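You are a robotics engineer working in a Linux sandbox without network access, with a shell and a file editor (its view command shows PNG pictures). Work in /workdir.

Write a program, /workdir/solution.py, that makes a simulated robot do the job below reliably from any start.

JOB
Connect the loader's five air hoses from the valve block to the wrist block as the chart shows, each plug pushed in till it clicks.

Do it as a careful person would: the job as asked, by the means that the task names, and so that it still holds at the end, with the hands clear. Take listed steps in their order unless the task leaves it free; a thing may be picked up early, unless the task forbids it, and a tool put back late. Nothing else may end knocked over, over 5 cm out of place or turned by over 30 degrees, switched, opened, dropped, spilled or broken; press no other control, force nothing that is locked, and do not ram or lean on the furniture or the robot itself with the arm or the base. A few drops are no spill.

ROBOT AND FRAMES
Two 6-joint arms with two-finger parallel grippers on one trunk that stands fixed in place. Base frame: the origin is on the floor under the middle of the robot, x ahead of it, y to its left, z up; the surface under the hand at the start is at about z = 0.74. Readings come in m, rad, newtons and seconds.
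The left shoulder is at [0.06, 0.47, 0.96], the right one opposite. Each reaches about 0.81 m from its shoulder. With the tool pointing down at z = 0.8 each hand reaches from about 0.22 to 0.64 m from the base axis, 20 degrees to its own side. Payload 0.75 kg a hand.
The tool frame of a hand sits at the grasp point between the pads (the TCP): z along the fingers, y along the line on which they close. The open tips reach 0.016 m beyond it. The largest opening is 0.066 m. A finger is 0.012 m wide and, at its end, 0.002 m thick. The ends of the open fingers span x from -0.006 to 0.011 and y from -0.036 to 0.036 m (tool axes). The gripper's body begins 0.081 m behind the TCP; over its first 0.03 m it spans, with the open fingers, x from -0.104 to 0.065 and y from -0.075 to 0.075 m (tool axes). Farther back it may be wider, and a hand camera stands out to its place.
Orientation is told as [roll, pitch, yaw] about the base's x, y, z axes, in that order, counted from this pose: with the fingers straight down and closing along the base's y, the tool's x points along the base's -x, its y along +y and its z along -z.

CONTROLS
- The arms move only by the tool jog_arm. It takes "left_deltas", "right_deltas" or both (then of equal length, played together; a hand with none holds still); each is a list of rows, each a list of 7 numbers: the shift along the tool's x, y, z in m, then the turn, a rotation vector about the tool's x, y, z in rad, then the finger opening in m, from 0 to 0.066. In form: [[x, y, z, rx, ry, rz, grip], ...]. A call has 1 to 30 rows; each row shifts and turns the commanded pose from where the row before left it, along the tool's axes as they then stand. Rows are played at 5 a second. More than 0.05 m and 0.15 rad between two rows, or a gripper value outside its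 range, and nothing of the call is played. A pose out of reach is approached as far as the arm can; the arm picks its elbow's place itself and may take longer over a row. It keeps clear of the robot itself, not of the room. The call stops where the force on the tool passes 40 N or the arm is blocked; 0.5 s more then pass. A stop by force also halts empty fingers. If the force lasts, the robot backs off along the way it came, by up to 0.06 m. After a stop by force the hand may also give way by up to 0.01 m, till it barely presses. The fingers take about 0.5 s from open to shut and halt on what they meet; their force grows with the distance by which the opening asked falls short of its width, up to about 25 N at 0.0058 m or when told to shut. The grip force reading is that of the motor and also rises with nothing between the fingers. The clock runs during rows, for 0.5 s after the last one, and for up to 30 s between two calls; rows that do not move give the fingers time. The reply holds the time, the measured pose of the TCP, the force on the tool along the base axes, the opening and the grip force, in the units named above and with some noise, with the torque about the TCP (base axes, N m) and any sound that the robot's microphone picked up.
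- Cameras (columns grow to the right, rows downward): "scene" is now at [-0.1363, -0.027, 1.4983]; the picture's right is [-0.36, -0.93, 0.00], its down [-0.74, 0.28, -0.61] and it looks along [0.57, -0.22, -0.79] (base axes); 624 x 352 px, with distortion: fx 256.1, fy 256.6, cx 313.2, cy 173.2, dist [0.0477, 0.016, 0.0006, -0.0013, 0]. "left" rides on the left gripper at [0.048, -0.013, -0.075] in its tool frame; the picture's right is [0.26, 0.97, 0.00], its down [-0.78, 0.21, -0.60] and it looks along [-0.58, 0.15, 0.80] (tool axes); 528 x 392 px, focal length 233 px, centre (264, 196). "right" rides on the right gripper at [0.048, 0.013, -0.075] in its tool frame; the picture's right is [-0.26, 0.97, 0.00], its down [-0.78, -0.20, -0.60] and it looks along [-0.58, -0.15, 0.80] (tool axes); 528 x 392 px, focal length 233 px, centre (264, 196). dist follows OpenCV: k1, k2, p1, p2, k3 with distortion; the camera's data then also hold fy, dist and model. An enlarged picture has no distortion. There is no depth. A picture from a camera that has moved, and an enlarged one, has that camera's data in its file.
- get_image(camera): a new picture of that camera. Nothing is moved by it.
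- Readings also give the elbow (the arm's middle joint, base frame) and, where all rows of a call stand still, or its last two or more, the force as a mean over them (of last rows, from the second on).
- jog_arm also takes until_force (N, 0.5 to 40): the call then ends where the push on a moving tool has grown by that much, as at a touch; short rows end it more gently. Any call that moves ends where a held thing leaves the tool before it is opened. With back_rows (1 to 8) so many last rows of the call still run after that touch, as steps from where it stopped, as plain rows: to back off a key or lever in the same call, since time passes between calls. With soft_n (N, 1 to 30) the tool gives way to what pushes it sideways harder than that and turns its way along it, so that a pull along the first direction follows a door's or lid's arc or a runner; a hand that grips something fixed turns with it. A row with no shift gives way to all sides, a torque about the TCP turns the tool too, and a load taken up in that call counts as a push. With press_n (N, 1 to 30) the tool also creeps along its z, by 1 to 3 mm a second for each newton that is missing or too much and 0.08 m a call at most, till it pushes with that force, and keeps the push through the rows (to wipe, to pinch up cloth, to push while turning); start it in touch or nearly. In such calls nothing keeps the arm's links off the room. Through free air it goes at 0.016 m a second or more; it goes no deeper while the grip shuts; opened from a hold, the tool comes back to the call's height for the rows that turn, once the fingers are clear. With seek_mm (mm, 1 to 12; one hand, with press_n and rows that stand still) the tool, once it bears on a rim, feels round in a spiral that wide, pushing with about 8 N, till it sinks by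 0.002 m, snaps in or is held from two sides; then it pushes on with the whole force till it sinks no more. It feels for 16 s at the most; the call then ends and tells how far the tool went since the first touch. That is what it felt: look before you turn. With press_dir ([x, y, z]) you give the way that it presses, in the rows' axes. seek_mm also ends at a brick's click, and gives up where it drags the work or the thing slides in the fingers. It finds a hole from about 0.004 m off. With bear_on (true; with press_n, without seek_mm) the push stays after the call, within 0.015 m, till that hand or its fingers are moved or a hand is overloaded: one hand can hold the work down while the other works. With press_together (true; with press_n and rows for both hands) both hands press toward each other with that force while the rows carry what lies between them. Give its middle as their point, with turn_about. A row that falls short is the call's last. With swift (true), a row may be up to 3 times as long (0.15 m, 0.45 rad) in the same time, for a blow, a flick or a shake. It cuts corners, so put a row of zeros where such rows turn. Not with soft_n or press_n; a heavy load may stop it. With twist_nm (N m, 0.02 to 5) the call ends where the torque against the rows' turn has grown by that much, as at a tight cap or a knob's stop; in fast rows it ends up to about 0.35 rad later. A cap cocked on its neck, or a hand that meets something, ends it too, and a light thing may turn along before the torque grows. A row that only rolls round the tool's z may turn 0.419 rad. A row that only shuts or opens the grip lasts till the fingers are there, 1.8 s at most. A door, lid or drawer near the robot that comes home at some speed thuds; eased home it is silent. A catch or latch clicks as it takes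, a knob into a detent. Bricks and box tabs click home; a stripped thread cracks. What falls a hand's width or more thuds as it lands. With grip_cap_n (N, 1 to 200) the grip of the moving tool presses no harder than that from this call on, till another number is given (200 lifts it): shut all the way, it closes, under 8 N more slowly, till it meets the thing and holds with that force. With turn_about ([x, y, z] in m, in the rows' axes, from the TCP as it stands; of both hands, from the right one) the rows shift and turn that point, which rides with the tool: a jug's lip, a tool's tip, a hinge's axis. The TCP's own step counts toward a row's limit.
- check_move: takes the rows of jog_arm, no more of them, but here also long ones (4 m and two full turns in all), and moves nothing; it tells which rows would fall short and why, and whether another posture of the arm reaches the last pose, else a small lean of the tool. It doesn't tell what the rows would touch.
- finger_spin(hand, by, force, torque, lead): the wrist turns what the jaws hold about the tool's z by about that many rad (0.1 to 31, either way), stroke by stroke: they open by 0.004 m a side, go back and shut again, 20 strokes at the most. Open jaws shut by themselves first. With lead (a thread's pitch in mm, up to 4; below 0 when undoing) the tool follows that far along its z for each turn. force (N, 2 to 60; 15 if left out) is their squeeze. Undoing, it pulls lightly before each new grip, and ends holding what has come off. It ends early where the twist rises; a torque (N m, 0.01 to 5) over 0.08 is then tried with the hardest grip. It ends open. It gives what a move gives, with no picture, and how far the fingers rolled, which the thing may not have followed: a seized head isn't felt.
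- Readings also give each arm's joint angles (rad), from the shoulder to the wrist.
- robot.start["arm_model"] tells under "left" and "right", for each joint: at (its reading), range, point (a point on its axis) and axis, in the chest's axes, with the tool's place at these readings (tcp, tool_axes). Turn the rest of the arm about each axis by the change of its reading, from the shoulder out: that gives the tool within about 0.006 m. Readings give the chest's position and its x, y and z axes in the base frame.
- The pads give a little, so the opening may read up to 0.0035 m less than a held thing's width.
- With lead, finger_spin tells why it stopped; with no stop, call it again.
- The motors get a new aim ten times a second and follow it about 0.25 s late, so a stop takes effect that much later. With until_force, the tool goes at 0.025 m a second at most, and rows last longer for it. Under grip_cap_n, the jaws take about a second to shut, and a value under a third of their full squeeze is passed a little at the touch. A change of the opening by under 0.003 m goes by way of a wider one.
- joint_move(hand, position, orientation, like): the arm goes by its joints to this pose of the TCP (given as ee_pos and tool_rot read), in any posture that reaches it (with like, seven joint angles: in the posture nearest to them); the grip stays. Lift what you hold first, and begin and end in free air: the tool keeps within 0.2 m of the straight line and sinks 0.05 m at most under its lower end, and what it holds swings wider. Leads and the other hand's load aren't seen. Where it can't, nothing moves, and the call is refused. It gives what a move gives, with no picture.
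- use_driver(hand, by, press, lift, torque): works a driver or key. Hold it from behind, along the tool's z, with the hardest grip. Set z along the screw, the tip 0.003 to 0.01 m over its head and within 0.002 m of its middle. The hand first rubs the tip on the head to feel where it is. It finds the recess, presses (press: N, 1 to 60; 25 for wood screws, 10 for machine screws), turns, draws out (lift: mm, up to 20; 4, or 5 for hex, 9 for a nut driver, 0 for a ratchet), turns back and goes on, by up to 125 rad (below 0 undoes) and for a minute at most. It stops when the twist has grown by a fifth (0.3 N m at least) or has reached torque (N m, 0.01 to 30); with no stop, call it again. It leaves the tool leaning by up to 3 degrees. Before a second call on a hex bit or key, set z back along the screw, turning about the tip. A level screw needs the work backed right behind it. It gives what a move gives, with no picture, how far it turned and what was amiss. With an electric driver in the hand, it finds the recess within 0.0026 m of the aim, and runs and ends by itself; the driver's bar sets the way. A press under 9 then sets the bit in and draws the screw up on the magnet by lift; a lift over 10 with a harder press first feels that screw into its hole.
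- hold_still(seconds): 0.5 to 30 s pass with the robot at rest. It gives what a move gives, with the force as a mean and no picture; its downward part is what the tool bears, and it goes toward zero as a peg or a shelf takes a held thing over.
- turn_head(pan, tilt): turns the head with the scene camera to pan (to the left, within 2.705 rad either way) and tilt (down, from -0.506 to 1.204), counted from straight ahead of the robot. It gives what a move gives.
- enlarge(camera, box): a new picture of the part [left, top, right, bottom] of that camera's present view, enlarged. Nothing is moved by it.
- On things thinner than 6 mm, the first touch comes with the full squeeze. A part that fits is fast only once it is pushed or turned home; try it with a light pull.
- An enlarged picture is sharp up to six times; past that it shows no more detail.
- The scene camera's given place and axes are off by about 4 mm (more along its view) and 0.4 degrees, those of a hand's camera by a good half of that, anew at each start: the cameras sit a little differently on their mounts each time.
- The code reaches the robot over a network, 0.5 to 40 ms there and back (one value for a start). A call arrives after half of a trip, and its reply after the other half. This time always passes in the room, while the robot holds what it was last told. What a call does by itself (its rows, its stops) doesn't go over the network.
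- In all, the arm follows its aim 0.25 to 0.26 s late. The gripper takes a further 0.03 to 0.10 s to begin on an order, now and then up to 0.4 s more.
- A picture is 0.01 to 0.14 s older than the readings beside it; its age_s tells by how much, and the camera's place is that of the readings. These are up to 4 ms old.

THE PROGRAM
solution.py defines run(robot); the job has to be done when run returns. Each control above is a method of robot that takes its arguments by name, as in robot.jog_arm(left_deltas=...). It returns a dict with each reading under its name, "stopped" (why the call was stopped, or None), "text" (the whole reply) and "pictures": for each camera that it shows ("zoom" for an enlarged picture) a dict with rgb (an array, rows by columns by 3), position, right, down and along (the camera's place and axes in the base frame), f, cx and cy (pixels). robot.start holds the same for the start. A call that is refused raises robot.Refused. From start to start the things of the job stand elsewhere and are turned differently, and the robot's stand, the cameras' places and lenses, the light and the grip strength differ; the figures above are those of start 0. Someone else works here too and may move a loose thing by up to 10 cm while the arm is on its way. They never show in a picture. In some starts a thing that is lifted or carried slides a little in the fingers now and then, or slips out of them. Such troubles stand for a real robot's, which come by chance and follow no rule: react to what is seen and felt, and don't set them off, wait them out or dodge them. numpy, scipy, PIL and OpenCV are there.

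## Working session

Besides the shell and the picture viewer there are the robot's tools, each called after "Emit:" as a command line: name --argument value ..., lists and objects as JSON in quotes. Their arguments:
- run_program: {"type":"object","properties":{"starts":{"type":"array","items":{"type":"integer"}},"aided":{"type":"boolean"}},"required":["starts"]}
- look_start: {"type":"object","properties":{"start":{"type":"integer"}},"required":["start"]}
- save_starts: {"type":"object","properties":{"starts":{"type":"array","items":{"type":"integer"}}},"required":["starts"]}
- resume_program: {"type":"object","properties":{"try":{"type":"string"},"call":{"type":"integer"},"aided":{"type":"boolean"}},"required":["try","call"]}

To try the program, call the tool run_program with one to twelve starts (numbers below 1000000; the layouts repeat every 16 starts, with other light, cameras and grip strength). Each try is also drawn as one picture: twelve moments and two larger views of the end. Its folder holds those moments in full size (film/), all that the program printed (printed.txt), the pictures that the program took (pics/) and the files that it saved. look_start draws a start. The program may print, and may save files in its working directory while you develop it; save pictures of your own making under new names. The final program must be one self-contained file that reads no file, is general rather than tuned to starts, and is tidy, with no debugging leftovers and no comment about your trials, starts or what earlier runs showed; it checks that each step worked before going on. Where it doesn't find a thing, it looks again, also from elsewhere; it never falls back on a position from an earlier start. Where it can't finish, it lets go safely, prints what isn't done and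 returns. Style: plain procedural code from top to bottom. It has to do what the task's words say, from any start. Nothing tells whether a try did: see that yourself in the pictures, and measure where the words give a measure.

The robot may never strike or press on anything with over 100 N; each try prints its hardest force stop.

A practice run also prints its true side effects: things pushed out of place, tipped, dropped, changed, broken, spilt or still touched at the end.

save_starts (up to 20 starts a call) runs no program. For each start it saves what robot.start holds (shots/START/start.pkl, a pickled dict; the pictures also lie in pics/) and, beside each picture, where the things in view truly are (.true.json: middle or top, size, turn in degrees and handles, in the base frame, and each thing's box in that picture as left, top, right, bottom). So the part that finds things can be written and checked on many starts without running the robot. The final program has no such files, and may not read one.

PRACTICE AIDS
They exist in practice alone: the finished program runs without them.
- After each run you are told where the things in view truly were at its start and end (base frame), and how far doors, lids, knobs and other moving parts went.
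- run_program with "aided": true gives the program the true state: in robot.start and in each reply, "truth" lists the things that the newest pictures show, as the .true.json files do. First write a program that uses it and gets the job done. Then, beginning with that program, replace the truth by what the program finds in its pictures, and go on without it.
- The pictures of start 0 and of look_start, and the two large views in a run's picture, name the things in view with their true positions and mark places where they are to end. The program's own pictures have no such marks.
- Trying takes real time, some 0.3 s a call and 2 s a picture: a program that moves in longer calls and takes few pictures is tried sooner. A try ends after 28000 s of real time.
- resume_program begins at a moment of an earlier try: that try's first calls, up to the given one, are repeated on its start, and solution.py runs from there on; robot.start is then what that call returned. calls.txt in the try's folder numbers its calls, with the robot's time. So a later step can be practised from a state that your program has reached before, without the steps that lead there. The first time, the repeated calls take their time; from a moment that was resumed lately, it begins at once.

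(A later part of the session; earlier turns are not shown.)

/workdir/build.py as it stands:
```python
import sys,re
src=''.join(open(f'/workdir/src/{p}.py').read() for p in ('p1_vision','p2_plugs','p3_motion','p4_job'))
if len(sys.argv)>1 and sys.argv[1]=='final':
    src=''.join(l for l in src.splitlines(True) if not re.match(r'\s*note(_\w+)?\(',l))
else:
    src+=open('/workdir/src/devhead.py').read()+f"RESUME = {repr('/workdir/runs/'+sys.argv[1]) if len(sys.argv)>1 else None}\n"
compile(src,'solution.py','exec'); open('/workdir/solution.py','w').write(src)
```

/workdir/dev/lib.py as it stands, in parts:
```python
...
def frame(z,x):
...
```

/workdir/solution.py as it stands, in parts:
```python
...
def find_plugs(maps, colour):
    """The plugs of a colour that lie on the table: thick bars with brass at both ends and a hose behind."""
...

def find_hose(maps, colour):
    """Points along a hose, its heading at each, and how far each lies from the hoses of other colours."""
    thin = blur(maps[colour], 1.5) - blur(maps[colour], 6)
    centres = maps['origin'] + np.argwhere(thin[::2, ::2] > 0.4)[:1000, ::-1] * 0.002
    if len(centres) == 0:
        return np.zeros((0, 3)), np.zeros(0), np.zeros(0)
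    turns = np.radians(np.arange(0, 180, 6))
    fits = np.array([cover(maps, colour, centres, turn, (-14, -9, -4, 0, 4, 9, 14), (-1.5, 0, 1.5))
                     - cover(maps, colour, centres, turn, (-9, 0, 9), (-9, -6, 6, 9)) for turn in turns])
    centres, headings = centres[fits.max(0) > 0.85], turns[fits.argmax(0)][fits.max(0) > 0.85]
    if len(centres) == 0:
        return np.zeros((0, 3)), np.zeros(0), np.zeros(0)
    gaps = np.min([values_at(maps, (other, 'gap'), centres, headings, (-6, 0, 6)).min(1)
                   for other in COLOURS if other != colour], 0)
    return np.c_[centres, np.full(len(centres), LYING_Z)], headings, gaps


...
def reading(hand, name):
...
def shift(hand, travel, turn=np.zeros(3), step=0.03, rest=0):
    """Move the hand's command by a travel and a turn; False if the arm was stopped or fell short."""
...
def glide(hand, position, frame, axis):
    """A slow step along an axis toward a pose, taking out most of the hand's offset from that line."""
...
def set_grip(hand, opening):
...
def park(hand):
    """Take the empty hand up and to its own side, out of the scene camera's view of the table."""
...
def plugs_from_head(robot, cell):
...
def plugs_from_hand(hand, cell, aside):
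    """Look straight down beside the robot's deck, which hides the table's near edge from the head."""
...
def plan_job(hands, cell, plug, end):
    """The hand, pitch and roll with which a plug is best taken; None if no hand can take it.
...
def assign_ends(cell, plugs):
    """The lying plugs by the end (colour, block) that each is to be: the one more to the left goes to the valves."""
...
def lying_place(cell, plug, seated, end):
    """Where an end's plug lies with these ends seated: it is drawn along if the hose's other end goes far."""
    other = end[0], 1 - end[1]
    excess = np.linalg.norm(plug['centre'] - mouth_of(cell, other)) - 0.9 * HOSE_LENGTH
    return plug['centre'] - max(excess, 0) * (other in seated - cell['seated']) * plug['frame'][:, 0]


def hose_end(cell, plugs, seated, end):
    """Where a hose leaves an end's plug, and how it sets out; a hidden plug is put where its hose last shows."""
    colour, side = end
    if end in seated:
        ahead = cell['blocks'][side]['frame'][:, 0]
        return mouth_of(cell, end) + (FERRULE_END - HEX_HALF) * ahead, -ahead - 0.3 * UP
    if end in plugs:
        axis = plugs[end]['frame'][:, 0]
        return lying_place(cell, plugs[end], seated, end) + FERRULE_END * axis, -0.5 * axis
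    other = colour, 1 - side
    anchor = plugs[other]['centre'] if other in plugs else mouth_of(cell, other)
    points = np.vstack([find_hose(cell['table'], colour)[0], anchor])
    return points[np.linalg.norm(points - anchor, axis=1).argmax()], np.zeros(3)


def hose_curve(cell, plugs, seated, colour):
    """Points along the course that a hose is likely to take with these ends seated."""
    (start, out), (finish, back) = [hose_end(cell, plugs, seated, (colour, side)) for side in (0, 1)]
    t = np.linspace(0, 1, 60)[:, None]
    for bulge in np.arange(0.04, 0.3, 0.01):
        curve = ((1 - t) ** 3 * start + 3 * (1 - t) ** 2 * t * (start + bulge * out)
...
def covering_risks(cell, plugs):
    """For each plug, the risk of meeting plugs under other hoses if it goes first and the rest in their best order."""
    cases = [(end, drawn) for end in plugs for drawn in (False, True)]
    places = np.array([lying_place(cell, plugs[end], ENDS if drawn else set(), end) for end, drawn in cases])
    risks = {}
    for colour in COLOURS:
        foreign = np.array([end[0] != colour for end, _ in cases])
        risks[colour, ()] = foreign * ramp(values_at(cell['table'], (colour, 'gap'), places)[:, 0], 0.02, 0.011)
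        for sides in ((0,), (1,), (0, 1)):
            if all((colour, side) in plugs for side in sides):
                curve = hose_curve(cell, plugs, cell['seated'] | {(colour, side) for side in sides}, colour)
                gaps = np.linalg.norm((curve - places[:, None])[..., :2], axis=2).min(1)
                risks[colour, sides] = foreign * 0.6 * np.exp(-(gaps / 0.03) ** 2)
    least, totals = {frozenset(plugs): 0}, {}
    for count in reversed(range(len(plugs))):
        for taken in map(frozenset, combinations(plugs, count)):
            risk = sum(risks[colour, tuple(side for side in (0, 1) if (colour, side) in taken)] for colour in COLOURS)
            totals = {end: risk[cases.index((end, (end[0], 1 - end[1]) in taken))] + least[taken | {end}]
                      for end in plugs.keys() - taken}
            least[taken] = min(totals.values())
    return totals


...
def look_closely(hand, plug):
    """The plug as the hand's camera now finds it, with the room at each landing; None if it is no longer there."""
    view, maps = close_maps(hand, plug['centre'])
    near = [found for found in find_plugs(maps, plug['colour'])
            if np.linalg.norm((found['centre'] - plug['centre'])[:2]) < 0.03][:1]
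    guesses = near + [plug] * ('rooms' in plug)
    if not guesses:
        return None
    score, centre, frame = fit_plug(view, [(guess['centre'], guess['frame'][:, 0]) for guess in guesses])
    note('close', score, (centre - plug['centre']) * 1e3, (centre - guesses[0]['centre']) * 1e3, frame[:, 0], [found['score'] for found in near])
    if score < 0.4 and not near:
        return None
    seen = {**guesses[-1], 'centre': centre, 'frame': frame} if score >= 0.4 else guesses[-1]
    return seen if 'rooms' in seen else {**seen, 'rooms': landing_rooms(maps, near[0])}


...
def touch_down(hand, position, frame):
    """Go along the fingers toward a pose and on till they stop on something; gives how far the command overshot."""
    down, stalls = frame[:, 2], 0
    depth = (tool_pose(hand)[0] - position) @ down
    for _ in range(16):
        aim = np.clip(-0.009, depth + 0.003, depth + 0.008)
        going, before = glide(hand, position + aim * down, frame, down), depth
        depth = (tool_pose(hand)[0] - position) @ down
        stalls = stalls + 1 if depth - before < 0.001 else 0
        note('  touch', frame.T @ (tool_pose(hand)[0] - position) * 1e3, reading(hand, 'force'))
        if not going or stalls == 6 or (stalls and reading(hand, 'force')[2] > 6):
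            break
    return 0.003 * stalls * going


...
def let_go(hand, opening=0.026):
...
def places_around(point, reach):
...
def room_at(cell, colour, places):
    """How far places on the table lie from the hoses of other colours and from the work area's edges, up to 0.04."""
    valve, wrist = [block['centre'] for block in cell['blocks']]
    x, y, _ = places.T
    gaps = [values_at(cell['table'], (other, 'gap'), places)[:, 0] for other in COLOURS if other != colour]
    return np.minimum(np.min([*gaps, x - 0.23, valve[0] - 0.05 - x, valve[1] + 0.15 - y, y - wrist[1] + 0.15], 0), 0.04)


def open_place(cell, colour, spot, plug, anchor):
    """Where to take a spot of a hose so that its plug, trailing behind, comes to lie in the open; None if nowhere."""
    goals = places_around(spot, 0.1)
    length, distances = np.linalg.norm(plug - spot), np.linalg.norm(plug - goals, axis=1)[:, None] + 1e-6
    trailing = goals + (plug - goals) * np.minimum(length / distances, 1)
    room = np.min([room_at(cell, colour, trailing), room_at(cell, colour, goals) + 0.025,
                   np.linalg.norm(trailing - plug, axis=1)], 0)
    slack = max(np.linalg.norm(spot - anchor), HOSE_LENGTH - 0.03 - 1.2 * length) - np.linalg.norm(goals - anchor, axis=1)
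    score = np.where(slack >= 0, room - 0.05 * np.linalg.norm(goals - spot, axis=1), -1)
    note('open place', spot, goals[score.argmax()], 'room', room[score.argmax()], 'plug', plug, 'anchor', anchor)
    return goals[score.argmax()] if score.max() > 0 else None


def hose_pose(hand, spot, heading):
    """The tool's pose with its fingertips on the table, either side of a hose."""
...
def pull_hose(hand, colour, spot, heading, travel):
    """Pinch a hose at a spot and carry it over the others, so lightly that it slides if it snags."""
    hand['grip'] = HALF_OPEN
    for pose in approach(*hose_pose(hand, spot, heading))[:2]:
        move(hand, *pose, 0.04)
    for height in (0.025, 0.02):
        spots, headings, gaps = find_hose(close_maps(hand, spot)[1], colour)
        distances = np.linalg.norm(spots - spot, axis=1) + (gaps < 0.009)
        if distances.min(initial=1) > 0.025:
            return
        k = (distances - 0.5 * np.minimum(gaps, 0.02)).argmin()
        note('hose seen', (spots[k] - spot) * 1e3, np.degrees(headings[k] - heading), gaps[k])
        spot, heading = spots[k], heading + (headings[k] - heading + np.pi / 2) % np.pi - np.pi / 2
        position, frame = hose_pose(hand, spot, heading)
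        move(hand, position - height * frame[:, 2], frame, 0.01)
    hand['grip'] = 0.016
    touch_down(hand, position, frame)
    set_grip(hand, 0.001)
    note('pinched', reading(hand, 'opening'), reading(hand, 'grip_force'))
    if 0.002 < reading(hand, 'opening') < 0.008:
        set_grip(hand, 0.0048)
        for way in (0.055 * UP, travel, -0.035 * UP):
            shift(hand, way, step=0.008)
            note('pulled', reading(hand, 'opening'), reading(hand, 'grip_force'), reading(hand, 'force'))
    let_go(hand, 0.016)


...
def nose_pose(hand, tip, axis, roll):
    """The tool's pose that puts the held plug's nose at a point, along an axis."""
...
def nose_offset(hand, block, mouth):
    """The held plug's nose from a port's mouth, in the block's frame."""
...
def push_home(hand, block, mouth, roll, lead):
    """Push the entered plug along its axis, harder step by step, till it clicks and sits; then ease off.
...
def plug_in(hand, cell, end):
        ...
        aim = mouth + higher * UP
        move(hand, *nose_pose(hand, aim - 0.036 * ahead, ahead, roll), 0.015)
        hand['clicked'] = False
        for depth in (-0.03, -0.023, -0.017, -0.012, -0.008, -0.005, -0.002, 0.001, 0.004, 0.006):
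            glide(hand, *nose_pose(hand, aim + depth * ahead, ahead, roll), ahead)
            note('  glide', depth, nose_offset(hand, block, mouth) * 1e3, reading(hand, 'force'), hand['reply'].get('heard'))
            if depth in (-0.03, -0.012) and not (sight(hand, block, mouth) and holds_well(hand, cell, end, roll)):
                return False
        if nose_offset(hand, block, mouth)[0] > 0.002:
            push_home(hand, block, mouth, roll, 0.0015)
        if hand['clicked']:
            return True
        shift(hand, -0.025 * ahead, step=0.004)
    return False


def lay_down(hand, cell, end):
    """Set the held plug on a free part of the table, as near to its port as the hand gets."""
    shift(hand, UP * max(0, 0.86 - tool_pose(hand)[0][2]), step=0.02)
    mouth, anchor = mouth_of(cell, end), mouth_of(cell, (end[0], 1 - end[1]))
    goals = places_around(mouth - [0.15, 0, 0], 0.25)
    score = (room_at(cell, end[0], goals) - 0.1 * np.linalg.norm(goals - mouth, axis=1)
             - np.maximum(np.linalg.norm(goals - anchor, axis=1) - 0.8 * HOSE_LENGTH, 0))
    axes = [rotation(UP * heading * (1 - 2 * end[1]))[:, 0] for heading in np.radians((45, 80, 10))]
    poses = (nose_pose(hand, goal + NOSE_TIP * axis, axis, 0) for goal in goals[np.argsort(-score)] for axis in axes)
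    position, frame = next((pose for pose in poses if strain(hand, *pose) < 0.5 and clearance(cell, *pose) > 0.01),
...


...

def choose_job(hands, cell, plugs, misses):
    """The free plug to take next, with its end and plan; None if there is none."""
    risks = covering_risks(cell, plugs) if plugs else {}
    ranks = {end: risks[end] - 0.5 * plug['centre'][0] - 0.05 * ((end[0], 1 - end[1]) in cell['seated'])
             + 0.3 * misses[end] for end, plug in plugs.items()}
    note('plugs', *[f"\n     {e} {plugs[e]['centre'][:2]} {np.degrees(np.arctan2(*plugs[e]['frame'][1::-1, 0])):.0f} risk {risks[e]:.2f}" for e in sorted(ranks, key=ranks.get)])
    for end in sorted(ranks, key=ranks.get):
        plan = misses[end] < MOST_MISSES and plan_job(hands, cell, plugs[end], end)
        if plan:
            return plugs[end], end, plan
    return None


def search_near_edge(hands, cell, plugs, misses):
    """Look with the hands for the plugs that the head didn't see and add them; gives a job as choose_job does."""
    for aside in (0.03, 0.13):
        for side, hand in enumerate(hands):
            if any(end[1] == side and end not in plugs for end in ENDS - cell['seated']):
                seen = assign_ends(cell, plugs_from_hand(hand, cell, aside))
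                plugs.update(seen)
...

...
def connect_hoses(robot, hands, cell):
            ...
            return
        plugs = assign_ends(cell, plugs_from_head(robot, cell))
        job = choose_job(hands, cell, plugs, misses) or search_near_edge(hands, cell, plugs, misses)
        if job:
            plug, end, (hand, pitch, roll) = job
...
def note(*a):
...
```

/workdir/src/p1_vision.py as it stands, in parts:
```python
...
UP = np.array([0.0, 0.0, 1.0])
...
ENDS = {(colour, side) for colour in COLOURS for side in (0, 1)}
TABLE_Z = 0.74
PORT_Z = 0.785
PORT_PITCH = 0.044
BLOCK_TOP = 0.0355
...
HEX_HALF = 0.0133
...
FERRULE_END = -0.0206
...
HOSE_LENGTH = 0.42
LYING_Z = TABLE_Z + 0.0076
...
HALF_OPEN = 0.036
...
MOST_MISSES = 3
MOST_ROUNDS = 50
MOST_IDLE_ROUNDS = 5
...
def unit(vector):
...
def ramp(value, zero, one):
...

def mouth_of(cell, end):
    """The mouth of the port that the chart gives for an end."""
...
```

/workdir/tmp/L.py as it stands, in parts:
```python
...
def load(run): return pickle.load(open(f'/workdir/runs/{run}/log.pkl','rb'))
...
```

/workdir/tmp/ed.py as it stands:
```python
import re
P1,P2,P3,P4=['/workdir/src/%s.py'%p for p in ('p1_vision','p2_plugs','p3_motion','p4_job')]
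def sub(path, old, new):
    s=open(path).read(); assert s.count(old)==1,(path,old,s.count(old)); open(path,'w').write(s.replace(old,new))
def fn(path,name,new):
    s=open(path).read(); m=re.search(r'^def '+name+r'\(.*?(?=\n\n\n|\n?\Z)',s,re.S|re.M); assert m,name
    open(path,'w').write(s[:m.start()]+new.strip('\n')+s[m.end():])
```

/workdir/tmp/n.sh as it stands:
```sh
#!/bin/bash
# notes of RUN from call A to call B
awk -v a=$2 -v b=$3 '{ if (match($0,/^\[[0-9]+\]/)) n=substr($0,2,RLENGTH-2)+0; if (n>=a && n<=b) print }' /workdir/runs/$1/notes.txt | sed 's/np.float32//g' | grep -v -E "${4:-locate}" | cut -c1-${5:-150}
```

View /workdir/runs/025_start30/film.png

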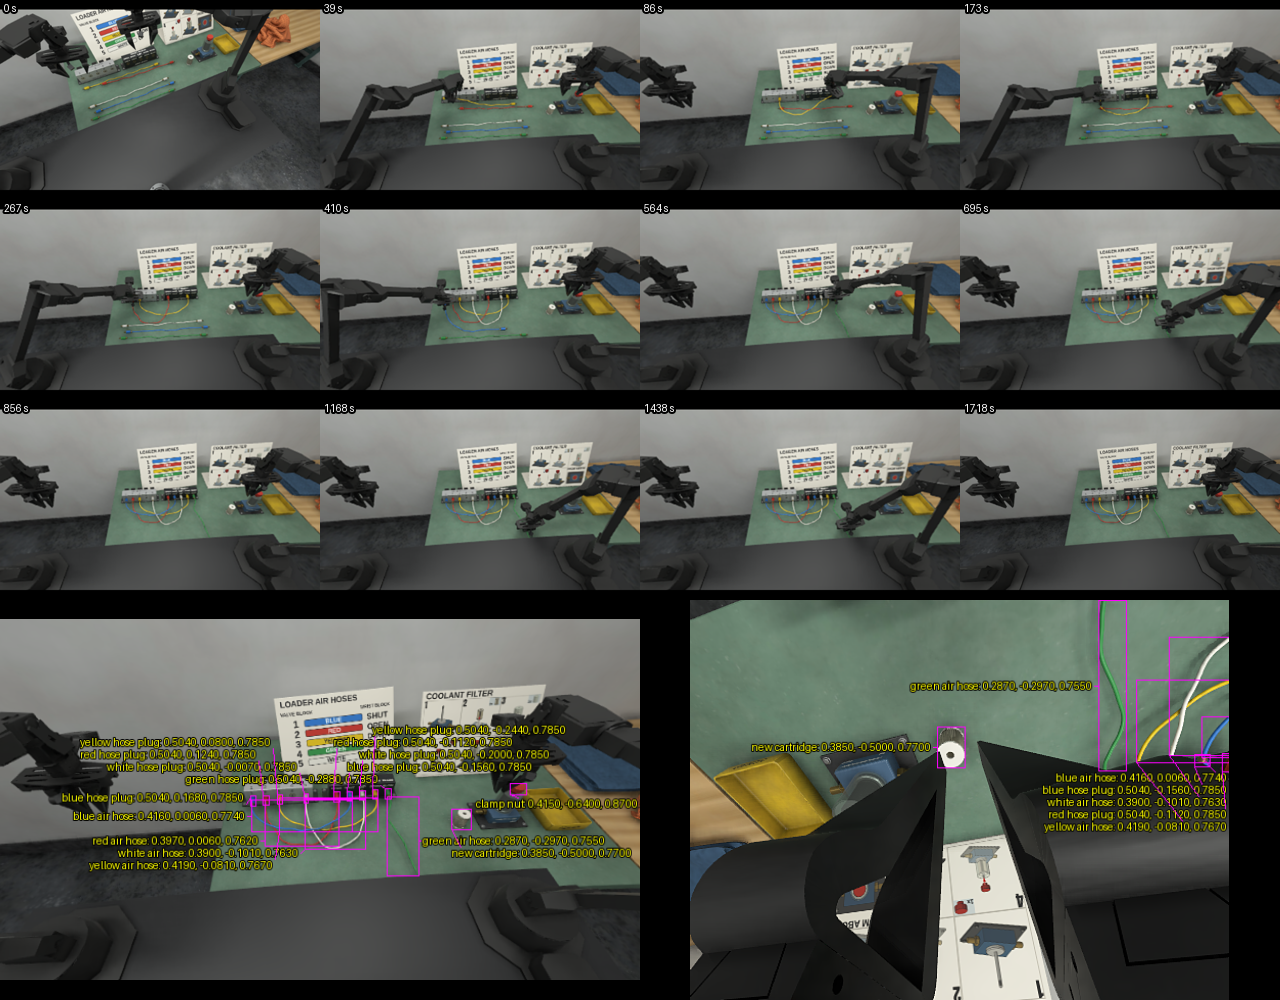

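```bash
cd /workdir; tmp/n.sh 025_start30 452 572 'locate|ring |glide|push|check|ports' 130 | awk 'NR<60' ; python3 - <<'E'
import pickle
log=pickle.load(open('/workdir/runs/025_start30/log.pkl','rb')); last=None
for n,(name,k,rep) in enumerate(log,1):
    if 450<n<560:
        m=[t['centre'] for t in rep.get('truth') or [] if t['name']=='green hose plug']
        if m and (last is None or len(m)!=len(last) or max(abs(a-b) for p,q in zip(m,last) for a,b in zip(p,q))>0.015): print(n,name,m); last=m
E
```

```text
[453] plugs 
     ('green', 0) [0.254 0.174] 88 risk 0.00 
     ('green', 1) [ 0.238 -0.284] -92 risk 0.00
[454] plan ('green', 0) left pitch 26.0 roll 0.0 cost 0.081
[457] close 0.5037 [-9.132  3.933  0.517] [-0.132 -5.067  0.517] [0.025 0.999 0.033] [(0.89779544)]
[457] rooms [100. 100. 100. 100. 100. 100. 100.]
[459] plan ('green', 0) left pitch 26.0 roll 8.0 cost 0.2369
[461] close 0.5601 [-0.923 -3.382  1.292] [ 1.077 -7.382  1.81 ] [0.022 0.999 0.041] [(0.8506988)]
[462]   touch [  0.546   0.364 -13.817] [-0.1 -0.9  1.8]
[463]   touch [-0.179  0.49  -9.175] [-0.6 -1.   2.5]
[464]   touch [-0.094  0.55  -6.286] [-0.6  0.   2.2]
[465]   touch [-0.32   0.565 -5.386] [ 0.3 -1.4  9.6]
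[466] gripped 0.0155 33.2 [-2.411  0.986 18.821]
[468] hold 0.5948 [-1.932  1.449 17.342] [-0.912  0.022  0.41 ] 0.0155
[468] insert ('green', 0) roll -8.0 0.0782
[468] well 9.8447 17.3417 [16.908 15.12  15.568 15.395 17.342]
[471] error left [-5.141 -2.373  3.371] [ 2.764 -3.216 -5.411]
[474] hold 0.5518 [-1.832  0.555 19.798] [-0.913  0.004  0.408] 0.0142
[474] sight [-0.36  -1.526 -0.058] nose [-31.987  -2.785  -4.375]
[474] well 10.9927 19.7977 [16.908 15.12  15.568 15.395 17.342]
[478] hold 0.5729 [-2.594  1.181 21.509] [-0.924  0.001  0.381] 0.0142
[478] sight [-0.749  0.125  0.583] nose [-12.321   0.81   -0.932]
[478] well 12.2415 21.5094 [16.908 15.12  15.568 15.395 17.342]
[479] lay [ 0.286 -0.034  0.766]
[482]   touch [  0.195  -2.816 -51.57 ] [ 1.4 -1.5  2.3]
[483]   touch [  1.282   0.515 -42.606] [-0.8  2.6  1.7]
[484]   touch [  1.044  -0.104 -35.478] [0.7 1.  2.3]
[485]   touch [  0.696  -0.005 -27.221] [-0.4  0.8  2.2]
[486]   touch [ -0.312   0.796 -18.909] [-1.8  2.5  1.8]
[487]   touch [ 1.062  0.511 -9.848] [-1.   2.5  2.1]
[488]   touch [ 1.071  2.006 -4.876] [-2.5  7.1  2.1]
[489]   touch [ 0.681 -0.404 -3.202] [-0.8  3.5  1.5]
[490]   touch [-0.804 -0.686 -1.075] [-2.2  3.7  1.8]
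[491]   touch [-0.237 -1.92   0.53 ] [-1.   0.5  2.5]
[492]   touch [-0.163 -1.66   1.365] [-2.8  6.8  5.2]
[493]   touch [-0.489 -1.729  1.607] [-3.1  2.3  6.7]
[495] == after ('green', 0) FAILED 530.9
[501] plugs 
     ('green', 1) [ 0.291 -0.027] -8 risk 0.00
[503] plan ('green', 1) right pitch 20.0 roll 0.0 cost 0.3413
[506] close 0.5591 [-0.618  1.043 -3.216] [ 0.382 -0.957 -3.216] [ 0.984 -0.176 -0.001] [(0.976739)]
[506] rooms [30.434 20.026 40.677  4.374 54.868  0.    68.572]
[508] plan ('green', 1) right pitch 20.0 roll 0.0 cost 0.3413
[510] close 0.5382 [-3.237  1.555  4.833] [-5.237  0.555  1.617] [ 0.981 -0.189 -0.033] [(0.9231444)]
[511]   touch [ 1.787 -4.948 -7.717] [-2.5 -6.1  2.5]
[512]   touch [ 1.536 -1.877 -5.072] [-1.9 -7.4  2.2]
[513]   touch [-0.325  0.79  -2.16 ] [-1.  -1.9  1.7]
[514]   touch [ 0.001 -0.018  0.382] [-2.6 -5.5  2. ]
[515]   touch [ 0.743 -0.491  2.985] [-4.5 -7.6  4.1]
[516]   touch [ 0.63  -0.06   3.027] [ -7.7 -10.7   9. ]
[517] gripped 0.0162 33.1 [-1.641 -0.707 10.161]
[519] hold 0.6092 [-3.332  2.666 11.52 ] [-0.933  0.005  0.359] 0.0162
[519] insert ('green', 1) roll -8.0 0.1509
[519] well 9.1387 11.5204 [13.974 11.603 13.288 13.441 11.52 ]
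[522] error right [ 1.726  4.549 -0.608] [ 0.598 -0.869 -1.846]
[525] hold 0.6499 [-3.78   2.438 11.975] [-0.938  0.004  0.346] 0.0162
[525] sight [-0.317 -0.113  0.367] nose [-34.725  -2.479  -1.563]
[525] well 9.7727 11.9754 [13.974 11.603 13.288 13.441 11.52 ]
[529] hold 0.6486 [-3.602  2.829 11.527] [-0.936  0.002  0.353] 0.0162
451 enlarge [[0.252, 0.172, 0.748], [0.237, -0.29, 0.748]]
469 jog_arm [[0.29, 0.143, 0.852], [0.236, -0.295, 0.748]]
470 jog_arm [[0.457, 0.036, 0.867], [0.227, -0.29, 0.748]]
472 jog_arm [[0.456, 0.03, 0.789], [0.227, -0.291, 0.748]]
476 jog_arm [[0.472, 0.036, 0.786], [0.227, -0.292, 0.748]]
479 jog_arm [[0.476, 0.041, 0.826], [0.226, -0.29, 0.748]]
480 jog_arm [[0.281, -0.036, 0.891], [0.22, -0.304, 0.748]]
481 jog_arm [[0.279, -0.043, 0.806], [0.22, -0.304, 0.748]]
483 jog_arm [[0.279, -0.038, 0.789], [0.22, -0.309, 0.748]]
486 jog_arm [[0.289, -0.036, 0.768], [0.221, -0.314, 0.748]]
489 jog_arm [[0.294, -0.036, 0.753], [0.221, -0.317, 0.748]]
520 jog_arm [[0.318, -0.078, 0.856], [0.213, -0.324, 0.748]]
521 jog_arm [[0.456, -0.289, 0.855], [0.14, -0.298, 0.62]]
523 jog_arm [[0.459, -0.289, 0.795], [0.131, -0.322, 0.607]]
524 jog_arm [[0.456, -0.291, 0.783], [0.115, -0.317, 0.606]]
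526 jog_arm [[0.467, -0.287, 0.785], [0.116, -0.332, 0.609]]
531 jog_arm [[0.485, -0.288, 0.785], [0.115, -0.32, 0.625]]
538 jog_arm [[0.5, -0.288, 0.785], [0.114, -0.318, 0.64]]
```

```bash
cd /workdir; tmp/n.sh 025_start30 558 606 'locate|ring |glide|push|check|ports|open pl|plugs' 110 | grep -v STOP; cd tmp; python3 c.py 025_start30 568 572 | cut -c1-140;  python3 L.py 025_start30 594 596 >/dev/null; ls ../runs/025_start30/state_5*
```

```text
[560] hose seen [0. 8. 0.] 0.0 0.1
[562] hose seen [ 0. -2.  0.] 0.0 0.1
[564]   touch [ -0.462   3.505 -13.133] [-1.8 -1.2  2.6]
[565]   touch [-2.447  2.505 -8.734] [ 0.7 -1.3  1.7]
[566]   touch [-1.956  2.105 -5.876] [-0.2  0.1  2.7]
[567]   touch [ 0.145 -0.595 -3.091] [-1.3  0.7  1.4]
[568]   touch [ 0.965 -2.595 -0.087] [-2.  -1.   3.4]
[569]   touch [ 1.022 -2.195  1.426] [-7.  -3.  22.8]
[570]   touch [ 1.039 -1.895  1.524] [-13.5  -8.4  33.9]
[571] pinched 0.0035 0.0
[573] pulled 0.0044 0.1 [-1.1 -0.2 -5.5]
[574] pulled 0.0044 0.4 [-5.  -2.8  0.7]
[575] pulled 0.0044 0.0 [0.6 1.4 3.2]
[591] pull ('green', 0) right (array([ 0.286, -0.306,  0.748]), np.float64(0.10471975511965978), array([0.04, 
[594] hose seen [ 0. 10.  0.] -6.0 0.1
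[596] hose seen [ 0. -4.  0.] 0.0 0.1
[598]   touch [ -0.392   1.605 -12.131] [-3.  -2.5  3. ]
[599]   touch [-1.58   1.605 -9.593] [-1.2  0.1  2.4]
[600]   touch [-0.776  0.105 -6.687] [-3.3 -1.   1.8]
[601]   touch [ 0.672 -1.895 -2.979] [-3.1 -1.5  2.6]
[602]   touch [-1.155  0.005 -0.027] [-1.6 -1.   3.2]
[603]   touch [-1.245  0.105  1.815] [-4.6 -3.7 12. ]
[604]   touch [-1.327  0.105  1.93 ] [-9.3 -7.4 23.5]
[605] pinched 0.0005 33.1
568 r 1 [-0.2  0.4  3. ] [ 0.  -0.3 -0.2] | [ 276.4 -307.1  758.7] [-1.1 -8.4  1.9] [-2.0, -1.0, 3.4] 0.016 | gre [0.114, -0.317, 0.644] 48.
569 r 1 [-0.8  1.8  3. ] [-0.4 -0.3 -0. ] | [ 276.6 -306.7  757.2] [-1.2 -8.8  1.9] [-7.0, -3.0, 22.8] 0.015 | gre [0.114, -0.317, 0.644] 48
570 r 1 [-0.8  1.6  3. ] [-0.4 -0.  -0. ] | [ 276.6 -306.4  757.1] [-1.  -8.9  2. ] [-13.5, -8.4, 33.9] 0.0149 | gre [0.114, -0.317, 0.644] 
571 r 3 [0. 0. 0.] [0. 0. 0.] | [ 277.  -303.5  757.4] [-0.5 -9.2  1.9] [-0.4, -1.1, 4.8] 0.0035 | gre [0.115, -0.318, 0.645] 48.0 18 
572 r 3 [0. 0. 0.] [0. 0. 0.] | [ 277.  -303.6  757.5] [-0.5 -9.2  1.9] [0.2, -1.0, 2.5] 0.0039 | gre [0.115, -0.317, 0.645] 47.0 18 
../runs/025_start30/state_545.pkl
../runs/025_start30/state_579.pkl
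```

View /workdir/tmp/a.png

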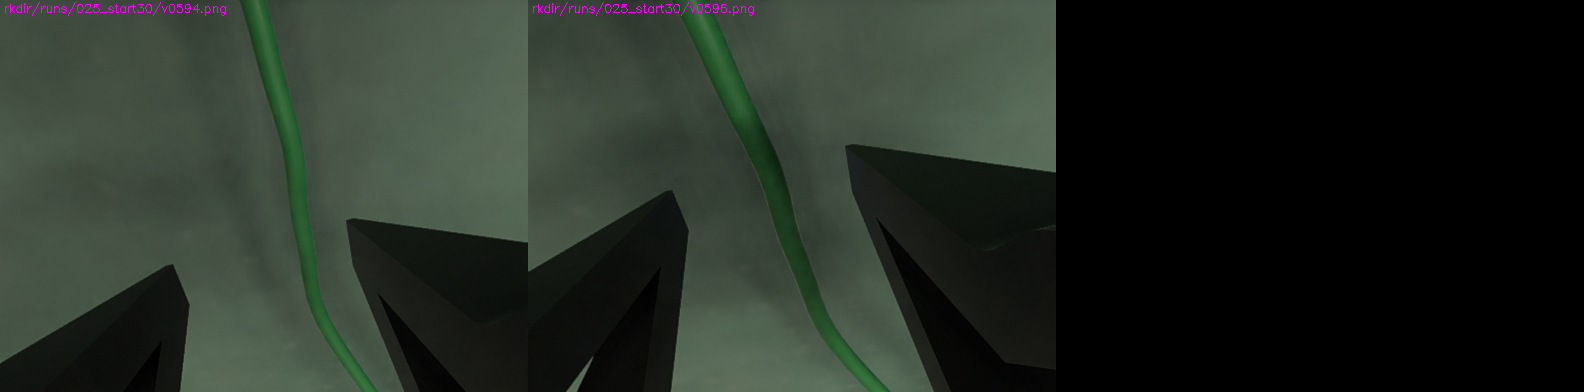

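```bash
cd /workdir; X='locate|ring |glide|push|check|ports|open pl|plugs|^ +\(|touch|sight|error|insert|rooms'; for a in "025_start18 455 504" "025_start21 200 230" "025_start21 425 461" "025_start21 510 547" "025_start24 255 316" "025_start27 385 417"; do set -- $a; echo "## $a"; tmp/n.sh $1 $2 $3 "$X" 118 | grep -v -E "eased|seated|snap"; done; echo; tmp/n.sh 025_start20 198 210 'locate|ring |glide' 100
```

```text
## 025_start18 455 504
[469] plan ('green', 1) right pitch 20.0 roll -16.0 cost 1.2687
[472] close 0.4289 [-1.129 -4.243 -5.585] [-2.129  1.757 -5.585] [-0.388 -0.921 -0.021] [(0.9074716)]
[479] plan ('green', 1) right pitch 26.0 roll -24.0 cost 1.9486
[481] close 0.5147 [ 1.138 -1.25   1.676] [ 0.138  2.75  -3.908] [-0.413 -0.909 -0.066] [(0.81651497)]
[486] gripped 0.0142 21.1 [-2.214  1.718 18.685]
[488] hold 0.5429 [-4.534  0.098 21.143] [-0.896  0.003  0.445] 0.0142
[488] well 10.6607 21.1432 [13.825 13.206 16.951 15.337 17.246 15.506 20.707 21.143]
[489] lay [ 0.409 -0.377  0.765]
[504] == after ('green', 1) FAILED 522.2
## 025_start21 200 230
[212] plan ('red', 0) left pitch 26.0 roll 0.0 cost 0.078
[215] close 0.5463 [ 2.357 -2.828 -1.646] [ 0.357 -1.828 -1.646] [ 0.052  0.999 -0.016] [(0.97692597)]
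[216] plan ('red', 0) left pitch 26.0 roll 0.0 cost 0.078
[218] close 0.5804 [ 0.411 -1.919  2.856] [ 0.411 -5.919  1.209] [ 0.041  0.999 -0.033] [(0.8855441)]
[225] gripped 0.016 33.5 [-2.601 -1.144 11.081]
[227] hold 0.6328 [-3.371 -0.002 11.623] [-0.896 -0.013  0.444] 0.016
[227] well 8.8056 11.6225 [12.473 11.6   11.623]
[230] == after ('red', 0) FAILED 245.4
## 025_start21 425 461
[430] plan ('blue', 1) right pitch 26.0 roll -8.0 cost 0.156
[433] close 0.3574 [-12.004   3.645  -0.766] [ 3.996  3.645 -0.766] [-0.368 -0.929 -0.02 ] [(0.85011965)]
[434] plan ('blue', 1) right pitch 26.0 roll 0.0 cost 0.0
[436] close 0.3463 [ 3.543 -5.514 -3.419] [ 4.543  4.486 -3.419] [-0.493 -0.865 -0.088] [(0.737995)]
[445] gripped 0.0161 32.6 [-2.407  0.115 18.881]
[447] hold 0.5917 [ 5.686 -1.027  5.406] [-0.788 -0.023  0.615] 0.0161
[447] well -2.7454 5.4058 [14.178 14.423 14.13  12.931  5.406]
[448] lay [ 0.43  -0.096  0.755]
[461] == after ('blue', 1) FAILED 494.5
## 025_start21 510 547
[518] plan ('blue', 1) right pitch 26.0 roll 0.0 cost 0.3586
[521] close 0.271 [-6.253 -0.753 -7.273] [-2.253 -1.753 -7.273] [ 0.998 -0.048  0.029] [(0.7435838)]
[522] plan ('blue', 1) right pitch 26.0 roll 0.0 cost 0.0
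[524] close 0.3185 [ 2.08  -3.748 -7.505] [-0.92  -2.748 -7.505] [ 0.998 -0.065  0.018] [(0.65784866)]
[532] gripped 0.0162 33.7 [ 0.046 -2.495 11.944]
[534] hold 0.5399 [ 4.028 -2.348  2.929] [-0.835  0.016  0.55 ] 0.0162
[534] well -2.5432 2.9293 [14.178 14.423 14.13  12.931  5.406  2.929]
[535] lay [ 0.431 -0.095  0.752]
[547] == after ('blue', 1) FAILED 589.7
## 025_start24 255 316
[255] hold 0.5137 [-6.116  0.904 18.036] [-0.875  0.01   0.484] 0.0161
[255] well 14.2457 18.0361 [17.45  18.097 18.036]
[261] hold 0.6038 [-5.171  1.916 15.852] [-0.878 -0.014  0.478] 0.0161
[261] well 12.2607 15.852 [17.45  18.097 18.036]
[265] hold 0.6239 [-5.41   2.029 15.868] [-0.878 -0.013  0.479] 0.0161
[265] well 12.4909 15.868 [17.45  18.097 18.036]
[288] plan ('white', 0) right pitch 26.0 roll 8.0 cost 0.7041
[291] == after ('white', 0) FAILED 310.8
[298] plan ('blue', 0) left pitch 26.0 roll 0.0 cost 0.0
[301] close 0.5678 [ 7.156  4.688 -0.692] [-0.844 -3.312 -0.692] [ 0.146  0.988 -0.044] [(0.91871333)]
[302] plan ('blue', 0) left pitch 26.0 roll 0.0 cost 0.0
[304] close 0.5513 [0.369 0.912 0.619] [-0.631 -2.088 -0.072] [ 0.152  0.988 -0.04 ] [(0.84366965)]
[311] gripped 0.016 33.1 [-2.755 -2.836 16.413]
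[313] hold 0.6148 [-3.543 -1.657 16.763] [-0.897  0.     0.443] 0.016
[313] well 11.4343 16.7628 [17.594 17.848 16.763]
[314] HEARD thud
[316] == after ('blue', 0) FAILED 336.9
## 025_start27 385 417
[386] hold 0.5272 [-5.709 -0.589 13.733] [-0.909 -0.055  0.413] 0.0161
[386] well 10.734 13.7334 [13.753 16.523 17.62  14.278]
[390] hold 0.5386 [-5.949 -0.429 14.459] [-0.909 -0.055  0.414] 0.016
[390] well 10.8094 14.459 [13.753 16.523 17.62  14.278]
[400] hold 0.4922 [-8.08   0.696 21.034] [-0.98  -0.016  0.199] 0.014
[400] well 12.8065 21.0335 [13.753 16.523 17.62  14.278]
[401] lay [0.416 0.166 0.767]
[417] == after ('blue', 0) FAILED 443.7

[199]   push 2 [ 3.261 -1.428 -3.116] [-11.1   6.3   1.3] 0.0143 None
[200]   push 4 [ 4.189 -1.473 -3.04 ] [-11.8   5.4   0.7] 0.0143 None
[201]   push 6 [ 4.515 -1.358 -3.068] [-8.9 -1.  -0.1] 0.0143 None
[202]   push 8 [ 4.74  -1.493 -3.098] [-11.7   2.   -0.2] 0.0143 None
[203]   push 10 [ 5.14  -1.496 -3.098] [-13.2  -0.2  -0.3] 0.0143 None
[204]   push 12 [ 5.352 -1.343 -3.067] [-17.5   1.5  -1.2] 0.0143 None
[205]   push 14 [ 5.777 -1.444 -2.797] [-17.6  -0.6  -3. ] 0.0143 None
[206]   push 16 [ 6.076 -1.546 -2.797] [-18.5  -2.1  -4. ] 0.0143 None
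[207]   push 18 [ 6.605 -1.354 -3.02 ] [-19.8  -1.2  -4.5] 0.0143 None
[208]   push 20 [ 7.081 -1.287 -2.788] [-23.    0.2  -4.1] 0.0143 None
[209] STOP left stopped in row 3 (left hand): the arm was blocked; the commanded pose is now the mea
```

```bash
cd /workdir; cat > tmp/fz.py <<'E'
import sys,re,numpy as np
R=[]
for r in sys.argv[1:]:
    cur=[]
    for l in open(f'/workdir/{r}/notes.txt'):
        m=re.match(r'\[(\d+)\]\s+touch \[([^\]]*)\] \[([^\]]*)\]',l)
        if m: cur.append((np.array(m[2].split(),float)[2],np.array(m[3].split(),float)[2]))
        elif cur:
            R.append((r,l.split()[0],l.split()[1],cur)); cur=[]
free=[c[k][1] for _,_,_,c in R for k in range(len(c)-3)]
print('free Fz pct',np.percentile(free,[50,90,99,100]))
G=[x for x in R if x[2]=='gripped']
print(len(G),'final Fz',np.percentile([x[3][-1][1] for x in G],[5,50,90,97,100]),'steps',np.percentile([len(x[3]) for x in G],[5,50,95]))
print('last depth',np.percentile([x[3][-1][0] for x in G],[1,5,50,95,99]))
E
python3 tmp/fz.py runs/024_* runs/025_*;  python3 tmp/lat.py runs/025_* | head -3
```

```text
free Fz pct [2.2   3.1   3.899 5.7  ]
168 final Fz [ 6.6    9.7   14.55  18.688 23.1  ] steps [4. 6. 9.]
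last depth [-7.38378 -5.32475 -0.098    3.3055   4.72858]
105 lat pct [1.38343522 2.47822052 3.41826726 4.9903068 ]
force [ 0  0  0  0 34 39 17  3  5  1]
depth at snap [ 8.736   9.9786 12.56   14.9147 18.91  ]
```

```bash
cd /workdir/tmp; cat > e2.py <<'E'
from ed import *
sub(P4,"        if not going or stalls == 6 or (stalls and reading(hand, 'force')[2] > 6):\n","        if not going or stalls == 6 or reading(hand, 'force')[2] > (6 if stalls else 9):\n")
sub(P4,"    return 0.003 * stalls * going\n","    return 0.003 * max(stalls, 1) * going\n")
fn(P4,'search_near_edge','''
def search_near_edge(hands, cell, found):
    """The plugs that the head found, and those that the hands find where it can't see, by their ends."""
    for aside in (0.03, 0.13):
        for side, hand in enumerate(hands):
            missing = ENDS - cell['seated'] - assign_ends(cell, found).keys()
            if any(end[1] == side or aside > 0.1 for end in missing):
                found = found + [plug for plug in plugs_from_hand(hand, cell, aside)
                                 if not any(same_plug(plug, other) for other in found)]
                park(hand)
    return assign_ends(cell, found)
''')
sub(P4,'''        plugs = assign_ends(cell, plugs_from_head(robot, cell))
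        job = choose_job(hands, cell, plugs, misses) or search_near_edge(hands, cell, plugs, misses)
''','''        found = plugs_from_head(robot, cell)
        plugs = assign_ends(cell, found)
        job = choose_job(hands, cell, plugs, misses)
        if not job or other_end(job[1]) not in cell['seated'] | plugs.keys():
            plugs = search_near_edge(hands, cell, found)
            job = choose_job(hands, cell, plugs, misses)
''')
fn(P4,'choose_job','''
def choose_job(hands, cell, plugs, misses):
    """The free plug to take next, with its end and plan; None if there is none.

    Of a hose's two plugs, one near the table's edge goes first, as the hose pushes the other one a little.
    """
    ranks = covering_risks(cell, plugs) if plugs else {}
    for end, plug in plugs.items():
        ranks[end] += 0.3 * misses[end] - 0.5 * plug['centre'][0] - 0.05 * (other_end(end) in cell['seated'])
        if other_end(end) in plugs:
            ranks[end] += 0.1 * ramp(plugs[other_end(end)]['centre'][0], NEAR_EDGE + 0.01, NEAR_EDGE - 0.03)
    note('plugs', *[f"\\n     {e} {plugs[e]['centre'][:2]} {np.degrees(np.arctan2(*plugs[e]['frame'][1::-1, 0])):.0f} rank {ranks[e]:.2f}" for e in sorted(ranks, key=ranks.get)])
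    for end in sorted(ranks, key=ranks.get):
        plan = misses[end] < MOST_MISSES and plan_job(hands, cell, plugs[end], end)
        if plan:
            return plugs[end], end, plan
    return None
''')
sub(P1,"PORT_Z = 0.785\n","NEAR_EDGE = 0.23\nPORT_Z = 0.785\n")
sub(P1,'''def mouth_of(cell, end):''','''def other_end(end):
    return end[0], 1 - end[1]


def mouth_of(cell, end):''')
sub(P2,'''def find_hose(maps, colour):''','''def same_plug(plug, other):
    return plug['colour'] == other['colour'] and np.linalg.norm((plug['centre'] - other['centre'])[:2]) < 0.03


def find_hose(maps, colour):''')
sub(P4,'''    near = [found for found in find_plugs(maps, plug['colour'])
            if np.linalg.norm((found['centre'] - plug['centre'])[:2]) < 0.03][:1]
''','''    near = [found for found in find_plugs(maps, plug['colour']) if same_plug(found, plug)][:1]
''')
sub(P4,"    other = end[0], 1 - end[1]\n","    other = other_end(end)\n")
sub(P4,"(end[0], 1 - end[1]) in taken","other_end(end) in taken")
sub(P4,"mouth_of(cell, (end[0], 1 - end[1]))","mouth_of(cell, other_end(end))")
fn(P4,'hose_end','''
def hose_end(cell, plugs, seated, end):
    """Where a hose leaves an end's plug, and how it sets out.

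    A hidden plug is put where its hose last shows or, if that runs on past the near edge, at its full length.
    """
    if end in seated:
        ahead = cell['blocks'][end[1]]['frame'][:, 0]
        return mouth_of(cell, end) + (FERRULE_END - HEX_HALF) * ahead, -ahead - 0.3 * UP
    if end in plugs:
        axis = plugs[end]['frame'][:, 0]
        return lying_place(cell, plugs[end], seated, end) + FERRULE_END * axis, -0.5 * axis
    other = other_end(end)
    anchor = plugs[other]['centre'] if other in plugs else mouth_of(cell, other)
    points = np.vstack([find_hose(cell['table'], end[0])[0], anchor + 0.001 * UP])
    last = points[np.linalg.norm(points - anchor, axis=1).argmax()]
    if last[0] < NEAR_EDGE + 0.03:
        last = np.r_[(anchor + (HOSE_LENGTH + 0.03) * unit(last - anchor))[:2], LYING_Z]
    return last, np.zeros(3)
''')
sub(P4,"np.min([*gaps, x - 0.23, valve[0]","np.min([*gaps, x - NEAR_EDGE, valve[0]")
fn(P4,'open_place','''
def open_place(cell, colour, spot, plug, anchor):
    """Where to take a spot of a hose so that its plug, trailing behind, comes to lie in the open; None if nowhere."""
    goals = places_around(spot, 0.24 if plug[0] < NEAR_EDGE else 0.1)
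    length, distances = np.linalg.norm(plug - spot), np.linalg.norm(plug - goals, axis=1)[:, None] + 1e-6
    trailing = goals + (plug - goals) * np.minimum(length / distances, 1)
    room = np.min([room_at(cell, colour, trailing), room_at(cell, colour, goals) + 0.025,
                   np.linalg.norm(trailing - plug, axis=1)], 0)
    tether = max(np.linalg.norm(spot - anchor), HOSE_LENGTH - 0.03 - 1.2 * length)
    allowed = (np.linalg.norm(goals - anchor, axis=1) <= tether) & (goals[:, 0] < cell['blocks'][0]['centre'][0] - 0.075)
    score = np.where(allowed, room - 0.05 * np.linalg.norm(goals - spot, axis=1), -1)
    note('open place', spot, goals[score.argmax()], 'room', room[score.argmax()], 'plug', plug, 'anchor', anchor)
    return goals[score.argmax()] if score.max() > min(0, plug[0] - NEAR_EDGE + 0.02) else None
''')
sub(P4,'''    hand['grip'] = 0.016
    touch_down(hand, position, frame)
    set_grip(hand, 0.001)
''','''    hand['grip'] = opening = float(np.clip(2 * gaps[k] - 0.012, 0.016, HALF_OPEN))
    shift(hand, -touch_down(hand, position, frame) * frame[:, 2])
    set_grip(hand, 0.001)
''')
sub(P4,"    let_go(hand, 0.016)\n","    let_go(hand, opening)\n")
sub(P4,'''        if nose_offset(hand, block, mouth)[0] > 0.002:
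            push_home(hand, block, mouth, roll, 0.0015)
''','''        for _ in range(2):
            depth, *aside = nose_offset(hand, block, mouth)
            if depth > 0.002 and np.hypot(*aside) > 0.002:
                glide(hand, *nose_pose(hand, mouth + (depth - 0.001) * ahead, ahead, roll), ahead)
                note('  straighten', depth, np.array(aside) * 1e3, nose_offset(hand, block, mouth) * 1e3, reading(hand, 'force'))
        if nose_offset(hand, block, mouth)[0] > 0.002:
            push_home(hand, block, mouth, roll, 0.0015)
''')
E
python3 e2.py; cd ..; sed -i 's/^MOST_ROUNDS = 50/MOST_ROUNDS = 5/' src/p1_vision.py; python3 build.py 025_start30/state_545.pkl; sed -i 's/^MOST_ROUNDS = 5$/MOST_ROUNDS = 50/' src/p1_vision.py; grep -n "^MOST" src/p1_vision.py solution.py
```

```text
src/p1_vision.py:51:MOST_MISSES = 3
src/p1_vision.py:52:MOST_ROUNDS = 50
src/p1_vision.py:53:MOST_IDLE_ROUNDS = 5
solution.py:51:MOST_MISSES = 3
solution.py:52:MOST_ROUNDS = 5
solution.py:53:MOST_IDLE_ROUNDS = 5
```

Emit:
resume_program --try "025_start30" --call 545 --aided true

```text
start 30: the program ran to its end; ended at 728 s after 157 calls; force stops 0; side effects: none; picture: runs/026_start30/film.png
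truly, at the start (base frame, m): green air hose middle [0.244, -0.059, 0.744]; green hose plug middle [0.252, 0.172, 0.748], turned 67.0 degrees; green hose plug middle [0.237, -0.29, 0.748], turned 104.0 degrees; blue air hose middle [0.286, -0.084, 0.744]; blue hose plug middle [0.288, 0.147, 0.748], turned 92.0 degrees; blue hose plug middle [0.285, -0.315, 0.748], turned 94.0 degrees; white air hose middle [0.33, -0.06, 0.744]; white hose plug middle [0.33, 0.171, 0.748], turned 62.0 degrees; white hose plug middle [0.33, -0.291, 0.748], turned 110.0 degrees; red air hose middle [0.445, -0.16, 0.743]; red hose plug middle [0.458, 0.071, 0.748], turned 39.0 degrees; red hose plug middle [0.437, -0.391, 0.748], turned 94.0 degrees; yellow air hose middle [0.471, -0.057, 0.744]; yellow hose plug middle [0.469, 0.174, 0.748], turned 99.0 degrees; yellow hose plug middle [0.467, -0.288, 0.748], turned 100.0 degrees
truly, at the end (base frame, m): green air hose middle [0.285, -0.299, 0.753]; green hose plug middle [0.504, -0.288, 0.785], turned -90.0 degrees; blue air hose middle [0.416, 0.006, 0.774]; blue hose plug middle [0.504, 0.168, 0.785], turned -89.0 degrees; blue hose plug middle [0.504, -0.156, 0.785], turned 83.0 degrees; white air hose middle [0.39, -0.101, 0.763]; white hose plug middle [0.504, -0.008, 0.785], turned -91.0 degrees; white hose plug middle [0.504, -0.2, 0.785], turned -91.0 degrees; red air hose middle [0.397, 0.006, 0.762]; red hose plug middle [0.504, 0.124, 0.785], turned -103.0 degrees; red hose plug middle [0.504, -0.112, 0.785], turned 174.0 degrees; yellow air hose middle [0.419, -0.082, 0.767]; yellow hose plug middle [0.504, 0.08, 0.785], turned 90.0 degrees; yellow hose plug middle [0.504, -0.244, 0.785], turned 90.0 degrees;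 clamp nut middle [0.415, -0.64, 0.87], turned -90.0 degrees; new cartridge middle [0.385, -0.5, 0.77], turned 90.0 degrees
calls 157 real 193 seated 0 failed 0 stops 0
```

```bash
cd /workdir; tmp/n.sh 026_start30 0 70 'locate|ring |glide|push|ports|plugs' 150 | sed 's/array//g; s/np.float64//g' | cut -c1-150 | head -40;  python3 - <<'E'
import pickle
log=pickle.load(open('/workdir/runs/026_start30/log.pkl','rb')); last=None
for n,(name,k,rep) in enumerate(log,1):
    if n<70:
        m=[t['centre'] for t in rep.get('truth') or [] if t['name']=='green hose plug' and t['centre'][0]<0.5]
        if m and (last is None or len(m)!=len(last) or max(abs(a-b) for p,q in zip(m,last) for a,b in zip(p,q))>0.01): print(n,name,m,rep['right_ee_pos']); last=m
E
```

```text
[5] error right [ 2.797  3.364 -0.17 ] [ 0.804 -0.642 -1.312]
[7] again ('green', 1) 0.5863 [ 1.078 -0.654 -0.605]
[13] hold 0.6031 [-3.737  2.962 14.514] [-0.905  0.005  0.426] 0.0159
[13] sight [-0.127  0.003 -0.147] nose [ 8.859 -0.022 -0.132]
[19] HEARD snap
[21]   eased [12.68   0.221  0.414] [-9.9 -3.8  4.7]
[38] open place [ 0.234 -0.306  0.748] [ 0.434 -0.286  0.748] room 0.04 plug [ 0.071 -0.319  0.748] anchor [ 0.481 -0.284  0.785]
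[38] open place [ 0.25  -0.304  0.748] [ 0.44  -0.174  0.748] room 0.04 plug [ 0.071 -0.319  0.748] anchor [ 0.481 -0.284  0.785]
[38] open place [ 0.266 -0.304  0.748] [ 0.436 -0.074  0.748] room 0.0396 plug [ 0.071 -0.319  0.748] anchor [ 0.481 -0.284  0.785]
[39] check right every row is in reach
[40] check right every row is in reach
[40] pull ('green', 0) right (([ 0.266, -0.304,  0.748]), (0.10471975511965978), ([0.17, 0.23, 0.  ]))
[43] hose seen [0. 8. 0.] 0.0 0.1
[45] hose seen [ 0. -2.  0.] 0.0 0.1
[47]   touch [ -0.547   1.664 -12.304] [-3.3 -0.9  2.8]
[48]   touch [ 0.184 -0.325 -9.284] [-4.4 -1.6  2.1]
[49]   touch [-0.846 -0.79  -6.063] [-2.4 -1.3  3.4]
[50]   touch [-0.285 -0.681 -3.319] [-1.8 -2.7  3.3]
[51]   touch [ 0.635 -0.34  -0.128] [-2.6 -2.4  2.4]
[52]   touch [ 0.462 -0.073  0.814] [-7.9 -5.8 16.2]
[54] pinched 0.0011 32.6Traceback (most recent call last):
  File "<stdin>", line 6, in <module>
KeyError: 'right_ee_pos'
```

```bash
cd /workdir; wc -l runs/026_start30/calls.txt; sed -n '595,600p' runs/026_start30/calls.txt | cut -c1-150; cat > solution.py <<'E'
import cv2, numpy as np
def run(robot):
    pics=[]
    def shot():
        v=robot.enlarge(camera='right', box=[150,60,400,260])['pictures']['zoom']; pics.append(v['rgb'][...,::-1])
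    shot()
    for g in (0.0045,0.001):
        r=robot.jog_arm(right_deltas=[[0,0,0,0,0,0,g]]*3); print(g,r['right_opening'],r['right_grip_force'],r['right_force']); shot()
    cv2.imwrite('p.png',np.hstack(pics))
E
```

```text
702 runs/026_start30/calls.txt
595 630.0 s jog_arm
596 630.8 s jog_arm
597 631.5 s jog_arm
598 632.2 s jog_arm
599 633.5 s jog_arm
600 635.2 s jog_arm
```

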